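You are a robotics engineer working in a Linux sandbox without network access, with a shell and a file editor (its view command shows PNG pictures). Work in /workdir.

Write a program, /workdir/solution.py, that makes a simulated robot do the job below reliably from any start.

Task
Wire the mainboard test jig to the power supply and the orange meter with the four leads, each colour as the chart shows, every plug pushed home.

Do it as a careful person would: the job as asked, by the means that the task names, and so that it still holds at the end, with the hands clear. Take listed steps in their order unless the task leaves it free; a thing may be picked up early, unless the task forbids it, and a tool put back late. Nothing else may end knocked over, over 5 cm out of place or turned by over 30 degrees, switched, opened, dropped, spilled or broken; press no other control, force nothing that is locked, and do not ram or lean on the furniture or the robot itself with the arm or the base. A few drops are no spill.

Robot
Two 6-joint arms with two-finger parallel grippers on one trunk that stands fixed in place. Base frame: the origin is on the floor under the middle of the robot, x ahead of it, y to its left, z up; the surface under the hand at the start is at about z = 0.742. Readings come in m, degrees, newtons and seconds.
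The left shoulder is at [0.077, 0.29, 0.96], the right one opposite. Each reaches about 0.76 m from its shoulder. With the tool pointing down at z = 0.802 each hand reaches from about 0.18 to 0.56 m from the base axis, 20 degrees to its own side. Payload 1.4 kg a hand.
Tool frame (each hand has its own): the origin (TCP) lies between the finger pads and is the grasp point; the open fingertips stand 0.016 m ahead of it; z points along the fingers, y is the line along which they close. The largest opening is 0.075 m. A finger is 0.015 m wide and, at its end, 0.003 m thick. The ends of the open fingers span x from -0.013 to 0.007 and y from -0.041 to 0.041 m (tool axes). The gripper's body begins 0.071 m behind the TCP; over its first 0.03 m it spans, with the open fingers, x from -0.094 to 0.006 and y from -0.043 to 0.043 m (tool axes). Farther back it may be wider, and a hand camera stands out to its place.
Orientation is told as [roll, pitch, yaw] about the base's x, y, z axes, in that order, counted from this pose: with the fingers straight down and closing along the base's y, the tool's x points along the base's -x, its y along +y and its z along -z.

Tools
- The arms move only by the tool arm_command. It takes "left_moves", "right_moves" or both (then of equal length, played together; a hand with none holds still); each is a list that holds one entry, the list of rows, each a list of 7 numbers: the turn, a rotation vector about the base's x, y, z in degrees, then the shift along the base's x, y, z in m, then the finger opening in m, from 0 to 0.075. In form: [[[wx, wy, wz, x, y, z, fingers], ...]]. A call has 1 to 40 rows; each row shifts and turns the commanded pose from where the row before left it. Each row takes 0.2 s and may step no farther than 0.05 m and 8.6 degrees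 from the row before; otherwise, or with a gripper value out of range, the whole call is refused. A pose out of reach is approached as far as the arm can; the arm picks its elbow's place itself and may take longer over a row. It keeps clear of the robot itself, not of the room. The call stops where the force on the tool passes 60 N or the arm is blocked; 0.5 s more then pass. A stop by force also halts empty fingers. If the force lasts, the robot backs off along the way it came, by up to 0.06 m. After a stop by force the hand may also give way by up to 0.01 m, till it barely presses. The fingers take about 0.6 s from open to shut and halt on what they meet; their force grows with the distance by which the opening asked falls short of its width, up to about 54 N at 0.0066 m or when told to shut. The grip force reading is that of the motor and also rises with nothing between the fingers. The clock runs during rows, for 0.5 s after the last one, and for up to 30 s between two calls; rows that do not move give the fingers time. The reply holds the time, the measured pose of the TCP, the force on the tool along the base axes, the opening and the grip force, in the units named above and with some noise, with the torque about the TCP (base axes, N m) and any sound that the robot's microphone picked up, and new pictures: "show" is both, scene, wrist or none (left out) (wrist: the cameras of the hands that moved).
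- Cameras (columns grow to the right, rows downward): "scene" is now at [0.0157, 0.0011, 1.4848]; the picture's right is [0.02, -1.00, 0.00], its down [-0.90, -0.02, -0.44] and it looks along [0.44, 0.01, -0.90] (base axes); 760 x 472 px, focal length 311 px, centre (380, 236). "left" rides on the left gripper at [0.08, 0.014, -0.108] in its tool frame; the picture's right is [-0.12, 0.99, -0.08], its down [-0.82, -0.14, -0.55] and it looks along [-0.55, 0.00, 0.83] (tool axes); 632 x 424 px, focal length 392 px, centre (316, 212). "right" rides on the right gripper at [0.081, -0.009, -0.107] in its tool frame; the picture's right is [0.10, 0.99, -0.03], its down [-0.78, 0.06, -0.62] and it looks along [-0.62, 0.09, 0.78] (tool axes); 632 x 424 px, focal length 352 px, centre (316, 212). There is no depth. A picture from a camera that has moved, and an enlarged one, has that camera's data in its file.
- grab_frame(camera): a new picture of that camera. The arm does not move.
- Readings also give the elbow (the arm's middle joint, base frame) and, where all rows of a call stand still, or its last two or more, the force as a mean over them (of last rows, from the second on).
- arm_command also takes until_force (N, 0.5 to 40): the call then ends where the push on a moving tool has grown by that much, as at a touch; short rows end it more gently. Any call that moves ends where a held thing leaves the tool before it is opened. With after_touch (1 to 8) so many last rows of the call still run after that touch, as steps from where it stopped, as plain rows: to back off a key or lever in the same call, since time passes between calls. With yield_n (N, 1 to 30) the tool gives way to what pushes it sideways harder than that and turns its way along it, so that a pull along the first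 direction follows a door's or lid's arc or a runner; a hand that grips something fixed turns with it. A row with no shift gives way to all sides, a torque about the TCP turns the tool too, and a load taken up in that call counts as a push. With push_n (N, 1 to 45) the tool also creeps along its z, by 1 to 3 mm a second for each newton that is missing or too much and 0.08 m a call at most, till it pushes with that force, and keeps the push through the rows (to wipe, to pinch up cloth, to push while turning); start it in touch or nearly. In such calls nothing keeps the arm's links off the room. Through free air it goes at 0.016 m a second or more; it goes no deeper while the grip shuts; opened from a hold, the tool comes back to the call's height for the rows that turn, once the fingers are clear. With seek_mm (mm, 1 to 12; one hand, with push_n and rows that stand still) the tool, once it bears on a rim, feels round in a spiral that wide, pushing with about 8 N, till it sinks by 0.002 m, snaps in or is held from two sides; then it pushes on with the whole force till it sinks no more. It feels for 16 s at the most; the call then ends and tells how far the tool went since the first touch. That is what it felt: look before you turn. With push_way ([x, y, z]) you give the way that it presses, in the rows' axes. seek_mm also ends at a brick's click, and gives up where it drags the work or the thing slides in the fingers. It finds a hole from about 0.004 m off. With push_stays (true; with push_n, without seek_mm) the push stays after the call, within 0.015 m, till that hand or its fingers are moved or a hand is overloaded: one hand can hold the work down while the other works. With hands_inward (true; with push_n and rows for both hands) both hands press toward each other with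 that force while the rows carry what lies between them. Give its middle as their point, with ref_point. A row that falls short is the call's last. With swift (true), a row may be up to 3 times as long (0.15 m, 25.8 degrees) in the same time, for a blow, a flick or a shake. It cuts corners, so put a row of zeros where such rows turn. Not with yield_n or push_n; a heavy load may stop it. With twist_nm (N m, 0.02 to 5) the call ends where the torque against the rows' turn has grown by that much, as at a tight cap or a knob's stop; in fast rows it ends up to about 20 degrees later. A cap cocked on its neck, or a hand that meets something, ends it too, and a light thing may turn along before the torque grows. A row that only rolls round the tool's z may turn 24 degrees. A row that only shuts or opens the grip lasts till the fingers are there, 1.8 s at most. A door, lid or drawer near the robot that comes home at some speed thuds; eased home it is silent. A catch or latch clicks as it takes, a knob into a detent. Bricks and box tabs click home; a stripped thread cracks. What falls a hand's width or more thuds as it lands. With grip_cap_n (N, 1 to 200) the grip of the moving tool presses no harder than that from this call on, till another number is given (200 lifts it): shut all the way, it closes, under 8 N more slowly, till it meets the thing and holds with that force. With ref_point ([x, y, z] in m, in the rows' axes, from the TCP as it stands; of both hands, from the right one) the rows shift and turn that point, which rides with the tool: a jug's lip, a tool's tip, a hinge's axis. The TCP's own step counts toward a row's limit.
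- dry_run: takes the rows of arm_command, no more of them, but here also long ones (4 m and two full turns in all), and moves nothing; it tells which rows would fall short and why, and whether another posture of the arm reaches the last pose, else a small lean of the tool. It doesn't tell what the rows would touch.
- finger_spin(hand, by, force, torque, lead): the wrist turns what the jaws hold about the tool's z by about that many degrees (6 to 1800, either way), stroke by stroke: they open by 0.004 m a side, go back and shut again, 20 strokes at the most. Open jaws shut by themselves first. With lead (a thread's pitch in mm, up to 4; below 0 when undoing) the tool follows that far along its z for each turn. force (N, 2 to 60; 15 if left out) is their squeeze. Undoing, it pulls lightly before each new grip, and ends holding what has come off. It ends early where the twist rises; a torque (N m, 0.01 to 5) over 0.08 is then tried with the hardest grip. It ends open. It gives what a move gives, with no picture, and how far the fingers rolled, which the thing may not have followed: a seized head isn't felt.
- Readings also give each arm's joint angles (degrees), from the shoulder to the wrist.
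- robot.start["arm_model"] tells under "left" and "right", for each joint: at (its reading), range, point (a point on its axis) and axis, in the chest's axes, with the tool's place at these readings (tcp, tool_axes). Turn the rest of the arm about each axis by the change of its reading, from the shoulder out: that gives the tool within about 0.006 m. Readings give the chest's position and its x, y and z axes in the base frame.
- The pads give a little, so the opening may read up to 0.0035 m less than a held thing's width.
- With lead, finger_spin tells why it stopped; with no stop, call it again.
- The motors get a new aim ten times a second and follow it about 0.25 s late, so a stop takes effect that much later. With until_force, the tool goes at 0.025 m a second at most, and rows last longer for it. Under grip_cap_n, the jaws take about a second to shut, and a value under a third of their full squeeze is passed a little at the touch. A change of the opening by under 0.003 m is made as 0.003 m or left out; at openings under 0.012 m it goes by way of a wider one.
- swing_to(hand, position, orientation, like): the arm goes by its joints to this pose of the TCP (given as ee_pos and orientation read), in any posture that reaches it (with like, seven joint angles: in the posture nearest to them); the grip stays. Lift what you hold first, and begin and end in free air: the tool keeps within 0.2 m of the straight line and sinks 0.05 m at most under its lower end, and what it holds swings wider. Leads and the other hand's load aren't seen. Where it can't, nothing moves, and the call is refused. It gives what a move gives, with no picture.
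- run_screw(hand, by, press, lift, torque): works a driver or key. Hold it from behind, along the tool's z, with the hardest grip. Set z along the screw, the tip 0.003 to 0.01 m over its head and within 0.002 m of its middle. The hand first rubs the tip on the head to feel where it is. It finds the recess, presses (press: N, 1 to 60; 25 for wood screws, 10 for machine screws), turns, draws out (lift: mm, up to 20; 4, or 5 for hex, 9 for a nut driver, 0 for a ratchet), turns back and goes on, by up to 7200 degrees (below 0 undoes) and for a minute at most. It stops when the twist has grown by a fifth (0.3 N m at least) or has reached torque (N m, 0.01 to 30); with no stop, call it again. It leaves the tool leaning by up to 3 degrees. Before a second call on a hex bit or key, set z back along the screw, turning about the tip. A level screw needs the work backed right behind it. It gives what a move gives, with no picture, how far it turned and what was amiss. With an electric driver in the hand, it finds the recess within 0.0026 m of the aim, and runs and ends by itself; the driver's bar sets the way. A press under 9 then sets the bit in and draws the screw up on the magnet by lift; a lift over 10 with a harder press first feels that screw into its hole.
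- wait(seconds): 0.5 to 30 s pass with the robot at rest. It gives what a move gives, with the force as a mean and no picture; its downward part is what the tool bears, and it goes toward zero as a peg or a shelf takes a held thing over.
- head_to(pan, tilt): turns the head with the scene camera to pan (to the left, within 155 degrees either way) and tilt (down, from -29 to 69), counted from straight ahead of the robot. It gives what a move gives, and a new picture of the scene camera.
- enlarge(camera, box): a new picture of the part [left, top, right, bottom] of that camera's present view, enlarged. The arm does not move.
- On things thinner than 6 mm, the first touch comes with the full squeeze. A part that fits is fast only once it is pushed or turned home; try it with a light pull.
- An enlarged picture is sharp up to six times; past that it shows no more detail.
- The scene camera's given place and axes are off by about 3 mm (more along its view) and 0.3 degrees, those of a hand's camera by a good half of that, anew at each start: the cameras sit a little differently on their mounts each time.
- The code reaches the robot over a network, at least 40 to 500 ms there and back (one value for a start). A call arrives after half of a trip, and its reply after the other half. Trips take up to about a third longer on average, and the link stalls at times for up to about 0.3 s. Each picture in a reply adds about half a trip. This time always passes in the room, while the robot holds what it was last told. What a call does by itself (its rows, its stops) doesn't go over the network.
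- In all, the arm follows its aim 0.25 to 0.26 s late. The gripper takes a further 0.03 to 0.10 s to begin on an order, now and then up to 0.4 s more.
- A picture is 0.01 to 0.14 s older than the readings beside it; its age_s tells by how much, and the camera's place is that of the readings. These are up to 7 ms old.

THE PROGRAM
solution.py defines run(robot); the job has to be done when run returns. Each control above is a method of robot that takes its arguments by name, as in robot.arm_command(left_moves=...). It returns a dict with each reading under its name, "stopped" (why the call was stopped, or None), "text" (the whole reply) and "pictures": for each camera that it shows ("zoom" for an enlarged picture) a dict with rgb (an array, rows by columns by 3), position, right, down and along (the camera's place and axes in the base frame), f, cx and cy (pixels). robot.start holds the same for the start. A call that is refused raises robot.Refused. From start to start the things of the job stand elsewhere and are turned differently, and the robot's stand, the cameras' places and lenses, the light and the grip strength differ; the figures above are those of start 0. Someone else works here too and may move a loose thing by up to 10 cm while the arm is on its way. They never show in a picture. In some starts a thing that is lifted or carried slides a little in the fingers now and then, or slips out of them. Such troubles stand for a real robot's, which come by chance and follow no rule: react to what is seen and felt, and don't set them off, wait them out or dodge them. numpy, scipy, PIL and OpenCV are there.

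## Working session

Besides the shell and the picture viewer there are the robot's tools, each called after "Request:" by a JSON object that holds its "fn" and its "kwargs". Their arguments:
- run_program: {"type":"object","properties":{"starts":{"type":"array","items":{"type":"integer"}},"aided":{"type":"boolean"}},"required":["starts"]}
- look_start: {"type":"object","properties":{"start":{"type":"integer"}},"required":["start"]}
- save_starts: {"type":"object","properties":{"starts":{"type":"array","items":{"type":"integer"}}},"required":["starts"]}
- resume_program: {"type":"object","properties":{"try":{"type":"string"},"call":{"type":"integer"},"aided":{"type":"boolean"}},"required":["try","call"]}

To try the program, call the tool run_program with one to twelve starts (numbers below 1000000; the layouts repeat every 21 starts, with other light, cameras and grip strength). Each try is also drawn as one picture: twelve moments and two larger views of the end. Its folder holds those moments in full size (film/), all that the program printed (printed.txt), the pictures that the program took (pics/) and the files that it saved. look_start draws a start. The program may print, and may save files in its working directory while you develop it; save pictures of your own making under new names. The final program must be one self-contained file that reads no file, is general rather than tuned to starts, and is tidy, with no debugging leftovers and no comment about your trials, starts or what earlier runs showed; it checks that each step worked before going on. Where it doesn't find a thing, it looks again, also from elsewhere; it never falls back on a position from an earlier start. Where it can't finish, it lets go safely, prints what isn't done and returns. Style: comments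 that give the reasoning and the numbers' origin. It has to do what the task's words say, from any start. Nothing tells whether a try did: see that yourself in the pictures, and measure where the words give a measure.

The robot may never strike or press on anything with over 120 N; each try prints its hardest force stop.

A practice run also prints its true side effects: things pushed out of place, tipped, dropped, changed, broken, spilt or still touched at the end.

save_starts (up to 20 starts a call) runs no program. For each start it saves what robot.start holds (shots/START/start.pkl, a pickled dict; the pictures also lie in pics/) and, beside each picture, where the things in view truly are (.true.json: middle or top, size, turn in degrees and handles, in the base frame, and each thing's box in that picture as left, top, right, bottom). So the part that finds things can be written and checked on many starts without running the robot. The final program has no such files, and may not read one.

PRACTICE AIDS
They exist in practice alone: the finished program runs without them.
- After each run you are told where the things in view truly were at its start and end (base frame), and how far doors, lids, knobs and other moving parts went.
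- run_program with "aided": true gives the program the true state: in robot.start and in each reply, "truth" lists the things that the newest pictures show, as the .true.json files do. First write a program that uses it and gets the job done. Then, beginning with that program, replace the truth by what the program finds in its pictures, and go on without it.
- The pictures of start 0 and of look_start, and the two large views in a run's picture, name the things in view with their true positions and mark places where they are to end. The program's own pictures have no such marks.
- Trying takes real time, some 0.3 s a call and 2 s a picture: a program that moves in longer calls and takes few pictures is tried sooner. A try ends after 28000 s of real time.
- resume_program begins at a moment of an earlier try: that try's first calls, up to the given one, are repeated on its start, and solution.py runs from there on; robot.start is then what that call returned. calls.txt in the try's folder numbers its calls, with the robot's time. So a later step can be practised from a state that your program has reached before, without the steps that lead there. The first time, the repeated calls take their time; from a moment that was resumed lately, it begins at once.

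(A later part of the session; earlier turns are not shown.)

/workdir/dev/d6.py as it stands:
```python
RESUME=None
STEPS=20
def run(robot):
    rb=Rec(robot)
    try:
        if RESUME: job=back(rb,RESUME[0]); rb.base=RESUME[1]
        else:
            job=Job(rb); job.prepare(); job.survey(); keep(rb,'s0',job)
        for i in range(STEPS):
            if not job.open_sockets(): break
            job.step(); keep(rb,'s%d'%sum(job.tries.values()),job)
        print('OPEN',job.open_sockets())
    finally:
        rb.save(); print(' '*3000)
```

View /workdir/view/a.png

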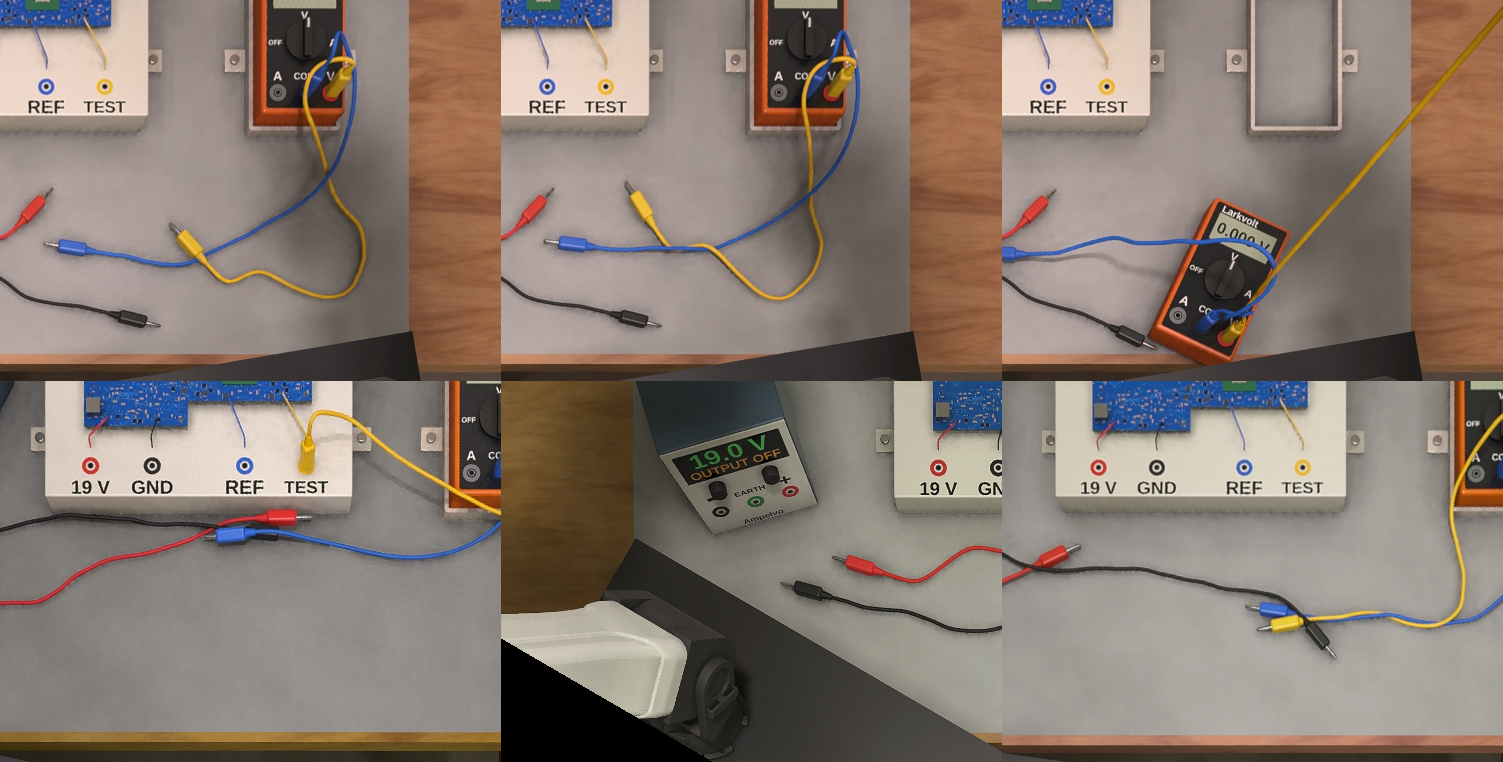

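```bash
cd /workdir && wc -l src/*.py dev/devlib.py dev/d6.py && cat src/a_geom.py src/b_kin.py src/c_arm.py
```

```text
  169 src/a_geom.py
  100 src/b_kin.py
  130 src/c_arm.py
  138 src/d_see.py
  220 src/e_bench.py
   84 src/f_plan.py
  122 src/g_calib.py
   50 src/h_hold.py
  158 src/i_skill.py
  171 src/j_job.py
   32 dev/devlib.py
   14 dev/d6.py
 1388 total
"""Wire the test jig to the power supply and the meter with four banana leads.

Lengths are in metres, forces in newtons and angles in radians unless a name says otherwise.
"""
import itertools
from collections import namedtuple

import cv2
import numpy as np
from scipy import ndimage
from scipy.optimize import least_squares, minimize
from scipy.spatial.transform import Rotation

DEG = np.pi / 180
MM = 0.001
UP = np.array([0.0, 0.0, 1.0])


class Failed(Exception):
    """A step did not work; the message says which."""


# ---------------------------------------------------------------- geometry

def norm(v):
    return np.linalg.norm(v, axis=-1)


def unit(v):
    return np.asarray(v, float) / norm(v)[..., None]


def heading(azimuth):
    return np.stack([np.cos(azimuth), np.sin(azimuth), 0 * azimuth], -1)


def azimuth_of(v):
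    return np.arctan2(v[..., 1], v[..., 0])


def wrapped(angle):
    return (angle + np.pi) % (2 * np.pi) - np.pi


def turn(axis, angle=1.0):
    """Rotation matrices about one axis; `angle` may be an array."""
    vectors = np.multiply.outer(angle, np.asarray(axis, float))
    return Rotation.from_rotvec(vectors.reshape(-1, 3)).as_matrix().reshape(vectors.shape + (3,))


def rotation_vector(matrix):
    return Rotation.from_matrix(matrix).as_rotvec()


def apply(matrix, v):
    return np.einsum('...ij,...j->...i', matrix, v)


def grid(*ranges):
    """Every combination of the given values, as one flat array for each range."""
    return [values.ravel() for values in np.meshgrid(*ranges, indexing='ij')]


class Frame:
    """An origin and three axes (the columns of `axes`)."""

    def __init__(self, origin, axes):
        self.origin, self.axes = np.asarray(origin, float), np.asarray(axes, float)

    @classmethod
    def level(cls, origin, azimuth):
        return cls(origin, turn(UP, azimuth))

    def world(self, local):
        return self.origin + np.asarray(local) @ self.axes.T

    def local(self, world):
        return (np.asarray(world) - self.origin) @ self.axes

    def moved(self, shift):
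        return Frame(self.origin + shift, self.axes)

    def inverse(self):
        return Frame(self.local(np.zeros(3)), self.axes.T)

    def __matmul__(self, inner):
        return Frame(self.world(inner.origin), self.axes @ inner.axes)


class Box:
    """The space between two corners in a frame."""

    def __init__(self, frame, low, high):
        self.frame, self.low, self.high = frame, np.asarray(low, float), np.asarray(high, float)

    def distance(self, points):
        beyond = np.abs(self.frame.local(points) - (self.low + self.high) / 2) - (self.high - self.low) / 2
        return norm(np.maximum(beyond, 0)) + np.minimum(beyond.max(-1), 0)

    def corners(self):
        return self.frame.world(list(itertools.product(*zip(self.low, self.high))))


class Patch:
    """A pixel grid on a frame's x-y plane: columns run along x, rows against y."""

    def __init__(self, frame, x_range, y_range, pitch):
        self.frame, self.pitch = frame, pitch
        self.corner = np.array([x_range[0], y_range[1]])
        self.shape = (int(np.ptp(y_range) / pitch) + 1, int(np.ptp(x_range) / pitch) + 1)

    def world(self, pixels):
        flat = self.corner + np.asarray(pixels) * [self.pitch, -self.pitch]
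        return self.frame.origin + flat @ self.frame.axes[:, :2].T

    def pixel(self, points):
        return (self.frame.local(points)[..., :2] - self.corner) / [self.pitch, -self.pitch]

    def points(self):
        return self.world(np.stack(np.meshgrid(np.arange(self.shape[1]), np.arange(self.shape[0])), -1))


def sample(image, pixels, outside=0.0):
    """Values of a one-channel image at (column, row) places."""
    return ndimage.map_coordinates(image, [pixels[..., 1], pixels[..., 0]], order=1, cval=outside)


class View:
    """A picture and the pinhole camera that took it."""

    def __init__(self, picture):
        self.rgb, self.focal = np.asarray(picture['rgb'], np.uint8), picture['f']
        # The camera data count from a pixel's corner, arrays from its middle.
        self.centre = np.array([picture['cx'], picture['cy']]) - 0.5
        self.frame = Frame(picture['position'], np.transpose([picture[k] for k in ('right', 'down', 'along')]))

    def pixel(self, points):
        local = self.frame.local(points)
        return self.centre + self.focal * local[..., :2] / np.maximum(local[..., 2:], 1e-4)

    def ray(self, pixels):
        flat = (np.asarray(pixels) - self.centre) / self.focal
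        return unit(flat @ self.frame.axes[:, :2].T + self.frame.axes[:, 2])

    def inset(self, pixels):
        """How far the pixels lie inside the picture's border."""
        return np.minimum(pixels, np.array(self.rgb.shape[1::-1]) - 1 - pixels).min(-1)


def pierce(origin, rays, plane):
    """Where rays from `origin` meet the x-y plane of the frame `plane`."""
    normal = plane.axes[:, 2]
    return origin + rays * (((plane.origin - origin) @ normal) / (rays @ normal))[..., None]


def rectify(views, patch):
    """The patch seen square on, each pixel from the sharpest view that shows it; black where none does."""
    points = patch.points()
    image, best = np.zeros(patch.shape + (3,), np.uint8), np.zeros(patch.shape)
    for view in views:
        pixels = view.pixel(points).astype(np.float32)
        inset = view.inset(pixels)
        rank = np.where(inset > 2, view.focal + inset, 0)
        better = rank > best
        image[better] = cv2.remap(view.rgb, pixels, None, cv2.INTER_LINEAR)[better]
        best = np.maximum(best, rank)
    return image


# ---------------------------------------------------------------- the arm's kinematics

# What separates the true arm from its readings, and how large each part may be expected to be:
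# zero errors of the six joints (the wrist's are the "2 to 6 degrees" of the robot's data), shift
# and tilt of the arm's foot, give of joints 2 to 5 under gravity (rad per N m), and shift of the hand.
ERROR_MEAN = np.r_[np.zeros(11), 0.001, 0.0005, 0.007, 0.014, np.zeros(3)]
ERROR_SPREAD = np.r_[[0.01] * 3, [0.05] * 3, [0.012] * 5, 0.0005, 0.001, 0.003, 0.005, [0.002] * 3]

Chain = namedtuple('Chain', 'joints axes tool tcp')


class Kinematics:
    """A yaw joint, three pitch joints, a wrist yaw and a roll; all angles are 0 with the arm straight up.

    The sizes and limits are taken from the robot's arm model. Every method takes stacks of poses."""

    def __init__(self, start, side):
        model = start['arm_model'][side]
        used = [0, 1, 3, 4, 5, 6]                   # the model's third joint is a rigid placeholder
        chest = Frame(start['chest position'], np.transpose(start['chest axes']))
        points = chest.world(model['point'])[used]
        tool = Frame(chest.world(model['tcp']), chest.axes @ np.transpose(model['tool_axes']))
        self.hand = -np.array([tool.local(points[5])[0], 0, tool.local(points[4])[2]])
        self.foot = np.r_[points[0, :2], points[1, 2]]
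        self.shoulder = norm(points[1] - self.foot)
        links = np.diff([*points[1:4], tool.world(-self.hand)], axis=0)
        self.lengths = norm(links)
        pitches = np.arctan2(links @ unit(points[1] - self.foot), links[:, 2])
        offsets = np.diff(pitches, prepend=0) - np.radians(model['at'])[used][1:4]
        self.limits = np.radians(model['range'])[used]
        self.limits[1:4] += wrapped(offsets)[:, None]
        self.limits[4] -= 90 * DEG                  # the wrist yaw reads 90 degrees when straight
        self.limits[0] = [-100 * DEG, 100 * DEG]    # the work lies in front of the robot
        self.limits[2, 0] = 12 * DEG                # keep off the singular, fully stretched elbow
        self.error = ERROR_MEAN.copy()

    def chain(self, q):
        """The arm as the motors read it."""
        q = np.asarray(q, float)
        out = heading(q[..., 0])
        across = np.cross(UP, out)
        pitches = np.cumsum(q[..., 1:4], -1)
        joints = [self.foot + 0 * out, self.foot + self.shoulder * out]
        for i, length in enumerate(self.lengths):
            pitch = pitches[..., i, None]
            joints.append(joints[-1] + length * (np.sin(pitch) * out + np.cos(pitch) * UP))
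        wrist = turn(UP, q[..., 0]) @ turn([0, 1, 0], pitches[..., 2])
        tool = wrist @ turn([1, 0, 0], q[..., 4]) @ turn(UP, q[..., 5])
        axes = [UP + 0 * out, across, across, across, wrist[..., 0], tool[..., 2]]
        return Chain(np.stack(joints + joints[-1:], -2), np.stack(axes, -2), tool, joints[-1] + tool @ self.hand)

    def angles(self, tool, tcp):
        """Inverse of `chain`. A pose out of reach gives a straight elbow, which is beyond its limit."""
        wrist = tcp - tool @ self.hand - self.foot
        yaw = azimuth_of(wrist)
        out = heading(yaw)
        pitch = np.arctan2((tool[..., 2] * out).sum(-1), tool[..., 2, 2])
        r = (wrist * out).sum(-1) - self.shoulder - self.lengths[2] * np.sin(pitch)
        h = wrist[..., 2] - self.lengths[2] * np.cos(pitch)
        upper, fore = self.lengths[:2]
        elbow = np.arccos(np.clip((r * r + h * h - upper ** 2 - fore ** 2) / (2 * upper * fore), -1, 1))
        lift = np.arctan2(r, h) - np.arctan2(fore * np.sin(elbow), upper + fore * np.cos(elbow))
        rest = np.swapaxes(turn(UP, yaw) @ turn([0, 1, 0], pitch), -1, -2) @ tool
        return np.stack([yaw, lift, elbow, wrapped(pitch - lift - elbow),
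                         np.arctan2(-rest[..., 1, 2], rest[..., 2, 2]),
                         np.arctan2(-rest[..., 0, 1], rest[..., 0, 0])], -1)

    def deviation(self, q, error):
        """True joint angles less the read ones. The masses are rough: the fitted give absorbs their scale."""
        joints, axes, tool, tcp = self.chain(q)
        masses = [(1.2, joints[..., 1:3, :].mean(-2)), (1.0, joints[..., 2:4, :].mean(-2)),
                  (0.45, joints[..., 3:5, :].mean(-2)), (1.1, tcp + tool @ [-0.035, 0, -0.105])]
        deviation = error[:6] + np.zeros(np.shape(q))
        for j in range(1, 5):
            moment = sum(9.8 * mass * np.cross(UP, centre - joints[..., j, :]) for mass, centre in masses[j - 1:])
            deviation[..., j] += error[10 + j] * (moment * axes[..., j, :]).sum(-1)
        return deviation

    def pose(self, q, error=None):
        """The true tool axes and TCP at the read angles q."""
        error = self.error if error is None else error
        _, _, tool, tcp = self.chain(q + self.deviation(q, error))
        tilt = turn([error[9], error[10], 0])
        return tilt @ tool, self.foot + error[6:9] + (tcp + tool @ error[15:] - self.foot) @ tilt.T

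    def solve(self, tool, tcp):
        """Inverse of `pose`."""
        tilt = turn([self.error[9], self.error[10], 0])
        shape = np.broadcast_shapes(np.shape(tool)[:-2], np.shape(tcp)[:-1])
        q = true = self.angles(np.broadcast_to(tilt.T @ tool, shape + (3, 3)),
                               self.foot + (tcp - tool @ self.error[15:] - self.foot - self.error[6:9]) @ tilt)
        for _ in range(3):
            q = true - self.deviation(q, self.error)
        return q

    def slack(self, q):
        """How far the nearest joint is from its limit."""
        return np.minimum(q - self.limits[:, 0], self.limits[:, 1] - q).min(-1)


# ---------------------------------------------------------------- moving an arm

class Link:
    """The robot, with its latest readings kept and the snaps that it has heard counted."""

    def __init__(self, robot):
        self.robot, self.readings, self.snaps = robot, robot.start, 0

    def call(self, control, **arguments):
        try:
            reply = getattr(self.robot, control)(**arguments)
        except self.robot.Refused as refusal:
            raise Failed(f'{control} was refused: {refusal}') from refusal
        if 'left_ee_pos' in reply:
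            self.readings = reply
        self.snaps += 'snap' in str(reply.get('heard'))
        return reply

    def enlarge(self, camera, whole, points, focal):
        """The camera's view `whole`, and as many enlarged views of that focal length as it takes to show the points."""
        size = np.array(whole.rgb.shape[1::-1])
        span = np.round(size / np.clip(focal / whole.focal, 1, 6))
        pixels = np.clip(whole.pixel(points).reshape(-1, 2), 0, size)
        counts = np.ceil(np.ptp(pixels, axis=0) / (0.95 * span) + 1e-6)
        views = [whole]
        for index in itertools.product(*map(np.arange, counts)):
            middle = (pixels.min(0) + pixels.max(0)) / 2 + (index - (counts - 1) / 2) * 0.95 * span
            if np.any(np.all(np.abs(pixels - middle) < span / 2, axis=1)):
                corner = np.clip(np.round(middle - span / 2), 0, size - span)
                reply = self.call('enlarge', camera=camera, box=[int(v) for v in np.r_[corner, corner + span]])
                views.append(View(reply['pictures']['zoom']))
        return views


class Arm(Kinematics):
    """One arm with its gripper and camera."""

    # Folded up above its own shoulder, where it neither hides the bench nor meets a wall.
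    PARK = np.array([0, -28, 60, 88, 0, 0]) * DEG
    WIDEST = 0.075
    # N m per rad by which a joint is held back from its aim, from the force readings under a push.
    STIFFNESS = np.array([230, 230, 230, 14, 14, 11])

    def __init__(self, link, side):
        super().__init__(link.robot.start, side)
        self.link, self.side = link, side
        self.aim, self.bias, self.opening = self.q, np.zeros(6), self.WIDEST
        self.mount = self.read_frame().inverse() @ View(link.robot.start['pictures'][side]).frame

    def read(self, name):
        return self.link.readings[f'{self.side}_{name}']

    def read_frame(self):
        axes = Rotation.from_euler('xyz', self.read('orientation'), degrees=True).as_matrix()
        return Frame(self.read('ee_pos'), axes @ np.diag([-1.0, 1.0, -1.0]))

    @property
    def q(self):
        """The joint angles, worked out from the pose reading, which is finer than their own."""
        frame = self.read_frame()
        return self.angles(frame.axes, frame.origin)

    def frame(self):
        """Where the tool truly is."""
        tool, tcp = self.pose(self.q)
        return Frame(tcp, tool)

    def look(self, points=None, focal=0):
        """The hand camera's view, and enlarged ones of any given points, each with the camera's true place."""
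        views = [View(self.link.call('grab_frame', camera=self.side)['pictures'][self.side])]
        camera = views[0].frame = self.frame() @ self.mount
        if points is not None:
            views = self.link.enlarge(self.side, views[0], points, focal)
        for view in views:
            view.frame = camera
        return views

    def rows(self, path):
        """Rows that lead through the joint angles in `path`, kept under the 0.05 m and 8.6 degrees a row may take."""
        rows = []
        for a, b in zip(path[:-1], path[1:]):
            for count in itertools.count(1):
                _, _, tool, tcp = self.chain(np.linspace(a, b, count + 1))
                turns = np.degrees(rotation_vector(tool[1:] @ np.swapaxes(tool[:-1], 1, 2)))
                shifts = np.diff(tcp, axis=0)
                if norm(turns).max() < 7 and norm(shifts).max() < 0.04:
                    break
            rows += np.c_[turns, shifts, np.full(count, self.opening)].tolist()
        return rows

    def play(self, path):
        """Lead the motors' aim through `path`, and let it stand there for a row."""
        rows = self.rows([self.aim, *path, path[-1]])
        self.aim = path[-1]
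        for first in range(0, len(rows), 40):
            reply = self.link.call('arm_command', **{self.side + '_moves': [rows[first:first + 40]]})
            if reply['stopped'] or 'out of reach' in reply['text']:
                self.aim = self.q
                raise Failed(f"the {self.side} arm was stopped: {reply['stopped'] or 'out of reach'}")

    def move(self, path):
        """A move through free air. It counts from where the arm is, so that no error builds up in the aim."""
        self.aim = self.q
        self.play(path)

    def reach(self, frame):
        return self.solve(frame.axes, frame.origin)

    def approach(self, frames):
        """Step through poses on a line and learn the bias of the aim that makes up for sag and friction on it."""
        self.bias = self.aim - self.q
        for frame in frames:
            self.press([frame])
            self.bias = self.bias + 0.7 * (self.reach(frame) - self.q)      # not all of it: part of the miss is chance

    def press(self, frames, force=np.zeros(3), at=np.zeros(3)):
        """After `approach`, lead the tool through poses while it presses with `force` at the tool's point `at`.

        The joints are springs, so each is aimed beyond its pose by the torque needed over its stiffness."""
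        q = np.array([self.reach(frame) for frame in frames])
        joints, axes, tool, tcp = self.chain(q)
        torques = np.cross(axes, (tcp + tool @ at)[:, None] - joints) @ force
        self.play(q + self.bias + torques / self.STIFFNESS)

    def grip(self, opening):
        self.opening = opening
        self.play([self.aim])
        return self.read('grip_width')
```

```bash
cd /workdir && cat src/d_see.py
```

```text
# ---------------------------------------------------------------- finding things in pictures

# Colours of the leads, as multiples of the grey mat's red, green and blue.
LEAD_COLOURS = {'red': (1.3, 0.38, 0.35), 'black': (0.31, 0.3, 0.3),
                'blue': (0.38, 0.68, 1.35), 'yellow': (1.5, 1.25, 0.24)}

Ring = namedtuple('Ring', 'point score colour')


def disc(diameter):
    return cv2.getStructuringElement(cv2.MORPH_ELLIPSE, (int(diameter) | 1,) * 2)


def opened(mask, diameter):
    return cv2.morphologyEx(np.uint8(mask), cv2.MORPH_OPEN, disc(diameter)) > 0


def grown(mask, diameter):
    return cv2.dilate(np.uint8(mask), disc(diameter)) > 0


def largest_part(mask):
    labels, count = ndimage.label(mask)
    return labels == 1 + np.argmax(np.bincount(labels.ravel())[1:]) if count else mask


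def pixels_of(mask):
    return np.argwhere(mask)[:, ::-1]


def peaks(score, least, spacing):
    """Local maxima of a score image as (column, row), the highest first."""
    score = np.float32(score)
    found = pixels_of((score > least) & (score == cv2.dilate(score, disc(2 * spacing))))
    return found[np.argsort(-score[found[:, 1], found[:, 0]])]


def colour_name(rgb):
    """The nearest printed colour; black, grey and white are all 'plain'."""
    if np.ptp(rgb) < 0.3 * (max(rgb) + 20):
        return 'plain'
    hue = cv2.cvtColor(np.float32([[rgb]]), cv2.COLOR_RGB2HSV)[0, 0, 0]
    hues = {'red': 0, 'yellow': 48, 'green': 135, 'blue': 220}
    return min(hues, key=lambda name: abs(wrapped((hue - hues[name]) * DEG)))


def find_rings(views, patch, radius):
    """Sockets and printed rings: places where the colour depends mostly on the distance from the middle."""
    image = np.float32(rectify(views, patch))
    reach = round(1.2 * radius / patch.pitch)
    distance = np.hypot(*np.mgrid[-reach - 1:reach + 2, -reach - 1:reach + 2])
    circles = np.maximum(1 - np.abs(distance - np.arange(reach + 1)[:, None, None]), 0)
    circles /= circles.sum()

    def power(kernel):
        return (cv2.filter2D(image, -1, kernel) ** 2).sum(-1) / kernel.sum()

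    flat = power(circles.sum(0))
    variance = cv2.filter2D((image ** 2).sum(-1), -1, circles.sum(0)) - flat
    score = (sum(power(circle) for circle in circles) - flat) / (variance + 60)     # 60: the cameras' grain
    rings = []
    for pixel in peaks(score, 0.35, reach)[:80]:
        before, after = sample(score, pixel - np.eye(2)), sample(score, pixel + np.eye(2))
        top = score[pixel[1], pixel[0]]
        middle = pixel + (after - before) / (2 * (2 * top - before - after) + 1e-9)     # the parabola's vertex
        band = middle + 0.76 * radius / patch.pitch * heading(np.arange(16) * np.pi / 8)[:, :2]
        rgb = [np.median(sample(image[..., channel], band)) for channel in range(3)]
        rings.append(Ring(patch.world(middle), top, colour_name(rgb)))
    return rings


def find_row(rings, offsets, colours, rightward):
    """The rings, from left to right, that stand in a row with about these offsets and have these colours."""
    points, rows = np.array([ring.point for ring in rings]), []
    for first, last in itertools.permutations(points, 2):
        if (last - first) @ rightward > 0 and abs(norm(last - first) / np.ptp(offsets) - 1) < 0.12:
            expected = first + np.outer((offsets - offsets[0]) / np.ptp(offsets), last - first)
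            misses = norm(expected[:, None] - points)
            row = [rings[i] for i in misses.argmin(1)]
            if misses.min(1).max() < 3 * MM and sorted(ring.colour for ring in row) == sorted(colours):
                rows.append(row)
    return max(rows, key=lambda row: sum(ring.score for ring in row), default=None)


def misfit(image, colour, darkest, brightest):
    """Each pixel's distance from a colour that may be lit more or less brightly."""
    colour = np.float32(colour)
    shade = np.clip((image * colour).sum(-1) / ((colour ** 2).sum(-1) + 1e-6), darkest, brightest)
    return norm(image - shade[..., None] * colour)


def lead_maps(image, mat):
    """For each lead colour, how surely (0 to 1) each pixel has it rather than another's or the background's."""
    small = cv2.medianBlur(cv2.resize(image, None, fx=0.25, fy=0.25, interpolation=cv2.INTER_AREA), 15)
    background = np.float32(cv2.resize(small, image.shape[1::-1]) / mat)
    image = np.float32(cv2.GaussianBlur(image, (0, 0), 0.6) / mat)
    misfits = {name: misfit(image, colour, 0.5, 1.3) for name, colour in LEAD_COLOURS.items()}
    misfits['background'] = np.minimum(misfit(image, background, 0.7, 1.1), misfit(image, (1, 1, 1), 0.75, 2))
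    maps = {}
    for name in LEAD_COLOURS:
        others = np.min([value for other, value in misfits.items() if other != name], axis=0)
        maps[name] = np.clip(0.5 + (others - misfits[name] - 0.04) / (others + misfits[name] + 0.04), 0, 1)
    return maps


def beyond_polygon(places, corners):
    """About how far each place lies outside a convex polygon; negative inside."""
    normals = unit((np.roll(corners, 1, axis=0) - corners)[:, ::-1] * [1, -1])
    normals *= np.where((normals * (corners - corners.mean(0))).sum(1) < 0, -1, 1)[:, None]
    return (places @ normals.T - (corners * normals).sum(1)).max(1)


def outline_weights(places, outside, blur):
    """Weights that take the mean just inside an outline less the mean just outside it."""
    weights = -outside * np.exp(-0.5 * (outside / blur) ** 2)
    weights /= np.where(weights > 0, weights[weights > 0].sum(), -weights[weights < 0].sum())
    return places[np.abs(outside) < 3 * blur], weights[np.abs(outside) < 3 * blur]


def fit_shape(image, patch, shape, points, azimuths):
    """The level pose near the given candidates at which a shape's weighted samples of the image sum highest.

    `shape` gives sample places and weights for an azimuth. Returns the score, the place and the azimuth."""
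    def score(point, azimuth):
        places, weights = shape(azimuth)
        return sample(image, patch.pixel(point[..., None, :] + places @ turn(UP, azimuth)[:, :2].T)) @ weights

    scores = np.array([score(points, azimuth) for azimuth in azimuths])
    a, p = np.unravel_index(scores.argmax(), scores.shape)

    def pose(x):
        return points[p] + [x[0] * MM, x[1] * MM, 0], azimuths[a] + x[2] * 2 * DEG

    best = minimize(lambda x: -score(*pose(x)), np.zeros(3), method='Nelder-Mead',
                    options={'initial_simplex': np.eye(4, 3), 'xatol': 0.05})
    return -best.fun, *pose(best.x)
```

```bash
cd /workdir && cat src/e_bench.py
```

```text
# ---------------------------------------------------------------- the bench

# Sizes of the equipment, measured in rectified pictures. They all vary together by a few percent,
# so each is multiplied by the scale that the length of the jig's row of sockets gives.
JIG_SOCKETS, JIG_HEIGHT = np.array([-103, -44, 44, 103]) * MM, 28 * MM
METER_SOCKETS, METER_HEIGHT = np.array([-26, 0, 26]) * MM, 32 * MM
SUPPLY_SOCKETS, SUPPLY_SOCKET_HEIGHT = np.array([-35.1, 0, 35.1]) * MM, 35 * MM
SUPPLY_SIZE, SUPPLY_RIM = np.array([112, 145, 126]) * MM, 2 * MM       # the panel stands out of the blue case by its rim
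RING_RADIUS = 8.5 * MM
PLUG_WIDTH, PLUG_LENGTH, PIN_LENGTH, SLEEVE_LENGTH = 12 * MM, 29 * MM, 16 * MM, 10 * MM
LEAD_LENGTH = 0.44

# The sockets from left to right, on the bench as on the chart.
SOCKET_NAMES = ['supply -', 'supply EARTH', 'supply +', 'jig 19 V', 'jig GND', 'jig REF', 'jig TEST',
                'meter A', 'meter COM', 'meter V']

BASE = Frame(np.zeros(3), np.eye(3))
BASE_PLATE = Box(BASE, [-0.1, -0.43, 0.75], [0.16, 0.43, 0.87])      # the robot's, on which both arms stand
MAT = Box(BASE, [-0.41, -0.25, -1], [0.41, -0.03, 1])       # its part in front of the devices, in the bench's frame

Socket = namedtuple('Socket', 'panel colour')       # the panel's origin is the hole, its z points out of it
Plug = namedtuple('Plug', 'colour middle azimuth score')    # the body's middle and the pin's heading


class Bench:
    """What the scene camera has found.

    `frame` lies on the bench top under the middle of the jig's sockets: x runs along them to the
    right, y toward the wall."""

    def __init__(self, link):
        self.link = link
        self.height = 0.742         # good to about 0.01 m; calibrating an arm measures it
        self.sockets, self.wired, self.plugs = {}, {}, []

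    def photograph(self, points, focal=1150, pan=0):
        """Views that show the points; a focal length of 1150 px resolves 0.75 mm on the bench."""
        whole = View(self.link.call('head_to', pan=pan, tilt=58)['pictures']['scene'])
        return self.link.enlarge('scene', whole, points, focal)

    def find_fixtures(self, views):
        """Locate the jig and the meter, which are screwed down, and the chart behind the jig."""
        ahead = Frame.level([0, 0, self.height + JIG_HEIGHT], -90 * DEG)
        rings = find_rings(views, Patch(ahead, (-0.6, 0.6), (0.2, 0.8), 0.8 * MM), RING_RADIUS)
        jig = find_row(rings, JIG_SOCKETS, ['red', 'plain', 'blue', 'yellow'], ahead.axes[:, 0])
        meter = find_row(rings, METER_SOCKETS, ['plain', 'plain', 'red'], ahead.axes[:, 0])
        if not (jig and meter):
            raise Failed('the sockets of the jig and the meter were not found')
        self.eye = views[0].frame.origin
        row = jig[-1].point - jig[0].point
        self.scale = norm(row) / np.ptp(JIG_SOCKETS)
        for name, ring in zip(SOCKET_NAMES[3:], jig + meter):
            top = self.height + self.scale * (JIG_HEIGHT if 'jig' in name else METER_HEIGHT)
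            point = pierce(self.eye, ring.point - self.eye, Frame.level(top * UP, 0))
            self.sockets[name] = Socket(Frame.level(point, azimuth_of(row)), ring.colour)
        middle = np.mean([self.sockets[name].panel.origin for name in SOCKET_NAMES[3:7]], axis=0)
        self.frame = Frame.level(np.r_[middle[:2], self.height], azimuth_of(row))
        # The chart, 0.42 m wide, leans against the wall by about 7 degrees.
        leaning = Frame(self.frame.world([0, 0.126, 0]), self.frame.axes @ turn([1, 0, 0], 82.5 * DEG))
        self.chart = Patch(leaning, (-0.21, 0.21), (0.05, 0.34), 0.7 * MM)

    def plane(self, height):
        return Frame(self.frame.world(height * UP), self.frame.axes)

    def read_chart(self, views):
        """The lead colour for each socket that gets one: the colour of the line below its ring on the chart."""
        rings = find_rings(views, self.chart, 9.5 * MM)
        level = np.median([ring.point[2] for ring in rings[:len(SOCKET_NAMES)]] or [0])
        rings = [ring for ring in rings if abs(ring.point[2] - level) < 5 * MM and ring.score > 0.6]
        rings.sort(key=lambda ring: self.frame.local(ring.point)[0])
        if [ring.colour for ring in rings[3:]] != [self.sockets[name].colour for name in SOCKET_NAMES[3:]]:
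            raise Failed("the chart's rings do not match the sockets")
        self.supply_colours = [ring.colour for ring in rings[:3]]
        image = cv2.medianBlur(rectify(views, self.chart), 3)
        paper = np.median(image)
        wiring = {}
        for name, ring in zip(SOCKET_NAMES, rings):
            column, row = np.round(self.chart.pixel(ring.point) + [0, 35 * MM / self.chart.pitch]).astype(int)
            colour = 'black' if image[row, column].max() < 0.45 * paper else colour_name(image[row, column] * 1.0)
            if colour in LEAD_COLOURS:
                wiring[name] = colour
        if sorted(wiring.values()) != sorted(2 * list(LEAD_COLOURS)):
            raise Failed('the chart does not show two ends for each lead')
        return wiring

    def find_supply(self, views):
        """Fit the outline of the supply's blue case. `supply` lies under the middle of its front panel, y into the case."""
        width, depth, height = self.scale * SUPPLY_SIZE
        patch = Patch(self.plane(height / 2), (-0.6, 0.05), (-0.28, 0.26), MM)
        image = np.float32(cv2.GaussianBlur(rectify(views, patch), (0, 0), 1) / self.mat)
        # Hue is used because shade changes it little: 0 for the mat, 0.2 for the case, 0.55 for lead and mainboard.
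        blueness = (image[..., 2] - image[..., 0]) / (image[..., 2] + image[..., 0] + 0.05)
        blueness[(blueness > 0.36) | (image[..., 0] > 0.8)] = 0
        case = largest_part(opened(blueness > 0.09, 21))
        if not case.any():
            raise Failed('the supply was not found')
        likeness = np.clip(2 * blueness / np.median(blueness[case]) - 0.5, 0, 1)
        corners = Box(BASE, [-width / 2, SUPPLY_RIM - depth / 2, -height / 2],
                      [width / 2, depth / 2 - SUPPLY_RIM, height / 2]).corners()
        top, walls = [1, 3, 7, 5], [[0, 1, 3, 2], [4, 5, 7, 6], [2, 3, 7, 6]]      # left, right and back

        def shape(azimuth):
            eye = Frame.level(middle, azimuth).local(self.eye)
            outline = pierce(eye, corners - eye, BASE)[:, :2]
            places = np.transpose(grid(*[np.arange(-0.16, 0.16, 0.7 * blur)] * 2))
            outside = beyond_polygon(places, outline[top])
            for wall in walls:
                centre, beyond = corners[wall].mean(0), beyond_polygon(places, outline[wall])
                facing = unit(centre) @ unit(eye - centre)
                # Walls help the rough search only, and not at a grazing angle, where they mirror the room.
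                if facing > 0.3 and blur > 5 * MM:
                    outside = np.minimum(outside, beyond)
                elif facing > 0:
                    outside[beyond < 0] = 1
            return outline_weights(places, outside, blur)

        middle = patch.world(pixels_of(case).mean(0))
        azimuths = azimuth_of(self.frame.axes[:, 0]) + np.arange(-100, 101, 5) * DEG
        for blur in (10 * MM, 5 * MM, 3 * MM):
            near = middle + np.transpose(grid(*[np.arange(-6, 7) * blur] * 2, [0]))
            score, middle, *azimuths = fit_shape(likeness, patch, shape, near, azimuths)
        self.sscore = score
        if score < 0.5:
            raise Failed("the supply's outline was not found")
        self.supply = Frame.level(middle, azimuths[0]) @ Frame.level([0, -depth / 2, -height / 2], 0)
        for name, offset, colour in zip(SOCKET_NAMES, SUPPLY_SOCKETS, self.supply_colours):
            hole = self.supply.world(self.scale * np.array([offset, 0, SUPPLY_SOCKET_HEIGHT]))
            self.sockets[name] = Socket(Frame(hole, self.supply.axes @ turn([1, 0, 0], 90 * DEG)), colour)

    def devices(self):
        """Boxes round the three devices, their knobs and the plugs that are in."""
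        meter = Frame(np.r_[self.sockets['meter COM'].panel.origin[:2], self.height], self.frame.axes)
        width, depth, height = SUPPLY_SIZE / MM
        boxes = [(self.frame, [-150, -31, 0], [150, 100, JIG_HEIGHT / MM]),
                 (self.frame, [-110, 30, 0], [115, 104, 42]),                   # the mainboard
                 (self.frame, [-166, 30, 0], [166, 60, 6]),                     # the mounting tabs
                 (meter, [-47, -25, 0], [47, 130, METER_HEIGHT / MM]),
                 (meter, [-22, 28, 0], [22, 74, 48]),                           # the range dial
                 (meter, [-68, 40, 0], [68, 70, 6]),
                 (self.supply, [-width / 2, 0, 0], [width / 2, depth, height]),
                 (self.supply, [-34, -10, 66], [34, 0, 81])]                    # the knobs
        boxes += [(self.sockets[name].panel, [-7, -7, 0], [7, 7, 40]) for name in self.wired]
        return [Box(frame, np.multiply(low, self.scale * MM), np.multiply(high, self.scale * MM))
                for frame, low, high in boxes]

    def open_ground(self, patch, eye):
        """Mask of where the bench top is not hidden from `eye` by a device or the robot's base plate."""
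        mask = np.uint8(np.abs(self.frame.local(patch.points())[..., 1] + 0.07) < 0.2)
        for box in self.devices() + [BASE_PLATE]:
            corners = box.corners()
            corners[:, 2] = np.minimum(corners[:, 2], eye[2] - 0.03)
            outline = patch.pixel(pierce(eye, corners - eye, patch.frame))
            cv2.fillConvexPoly(mask, cv2.convexHull(np.int32(np.round(outline))), 0)
        return mask

    def find_plugs(self, colour, likeness, patch, eye):
        """The plugs that show in one colour's map, the clearest first."""
        half_length, half_width, sleeve = self.scale * np.array([PLUG_LENGTH / 2, PLUG_WIDTH / 2, SLEEVE_LENGTH])
        places = np.transpose(grid(np.linspace(-1, 1, 41) * (half_length + sleeve), np.linspace(-13, 13, 23) * MM))
        thickness = cv2.GaussianBlur(likeness, (0, 0), 5 * MM / patch.pitch)
        plugs = []
        for pixel in peaks(thickness, 0.45, 15 * MM / patch.pitch)[:12]:
            near = patch.world(pixel)

            def shape(azimuth):
                # Seen at a slant, the body's sides widen its outline.
                slant = np.abs(Frame.level(eye, azimuth).local(near)[:2]) / (eye[2] - near[2])
                body = (np.abs(places) - [half_length, half_width] - 0.6 * half_width * slant).max(1)
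                tail = np.maximum(places[:, 0], np.abs(places[:, 1]) - half_width / 2)
                return outline_weights(places, np.minimum(body, tail), 2.5 * MM)

            around = near + np.transpose(grid(*[np.arange(-6, 7, 3) * MM] * 2, [0]))
            fits = [fit_shape(likeness, patch, shape, around, np.arange(0, 360, 10) * DEG)]
            fits.append(fit_shape(likeness, patch, shape, around, [fits[0][2] + np.pi]))
            score, middle, azimuth = max(fits, key=lambda fit: fit[0])
            plugs.append(Plug(colour, middle, azimuth, score))
        return [plug for plug in sorted(plugs, key=lambda plug: -plug.score) if plug.score > 0.6 and
                not any(other.score > plug.score and norm(other.middle - plug.middle) < 10 * MM for other in plugs)]

    def ground(self):
        """The part of the bench where leads may lie, at the height of a lying plug's axis."""
        return Patch(self.plane(self.scale * PLUG_WIDTH / 2), (-0.54, 0.52), (-0.28, 0.14), 0.8 * MM)

    def survey(self, views):
        """Locate everything that is loose."""
        patch = self.ground()
        self.mat = np.median(rectify(views, Patch(self.frame, (-0.3, 0.3), (-0.2, -0.06), 3 * MM)), axis=(0, 1))
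        self.find_supply(views)
        ground = self.open_ground(patch, self.eye)
        self.maps = {colour: ground * likeness for colour, likeness in lead_maps(rectify(views, patch), self.mat).items()}
        self.plugs = []
        for colour, likeness in self.maps.items():
            self.plugs += self.find_plugs(colour, likeness, patch, self.eye)[:2 - list(self.wired.values()).count(colour)]

    def slack(self, colour, points):
        """By how much a lead's loose end could go farther than the points from a socket that its other end is in."""
        slack = np.ones(len(points))
        for name in self.wired:
            if self.wired[name] == colour:
                slack = self.scale * LEAD_LENGTH - norm(points - self.sockets[name].panel.world(0.04 * UP))
        return slack

    def crowding(self, colour, middles, azimuths, width):
        """The area (mm2) of cables and plugs where the fingers would land round things of that colour and width."""
        along, across = grid(np.arange(-22, 17, 2) * MM, np.arange(-18, 19, 2) * MM)
        offsets = np.c_[along, across, 0 * along] @ np.swapaxes(turn(UP, azimuths), -1, -2)
        pixels = self.ground().pixel(middles[..., None, :] + offsets)
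        beside = np.abs(across) > width / 2 + 4 * MM
        return 4 * np.any([(sample(likeness, pixels) > 0.6) & (beside | (other != colour))
                           for other, likeness in self.maps.items()], axis=0).sum(-1)

    def free_ground(self, colour, points):
        """How far the points lie from the other leads and from where the mat ends or is hidden."""
        patch = self.ground()
        free = self.open_ground(patch, self.eye) & (MAT.distance(self.frame.local(patch.points())) < 0)
        for other, likeness in self.maps.items():
            free &= (likeness < 0.6) | (other == colour)
        return sample(ndimage.distance_transform_edt(free), patch.pixel(points)) * patch.pitch
```

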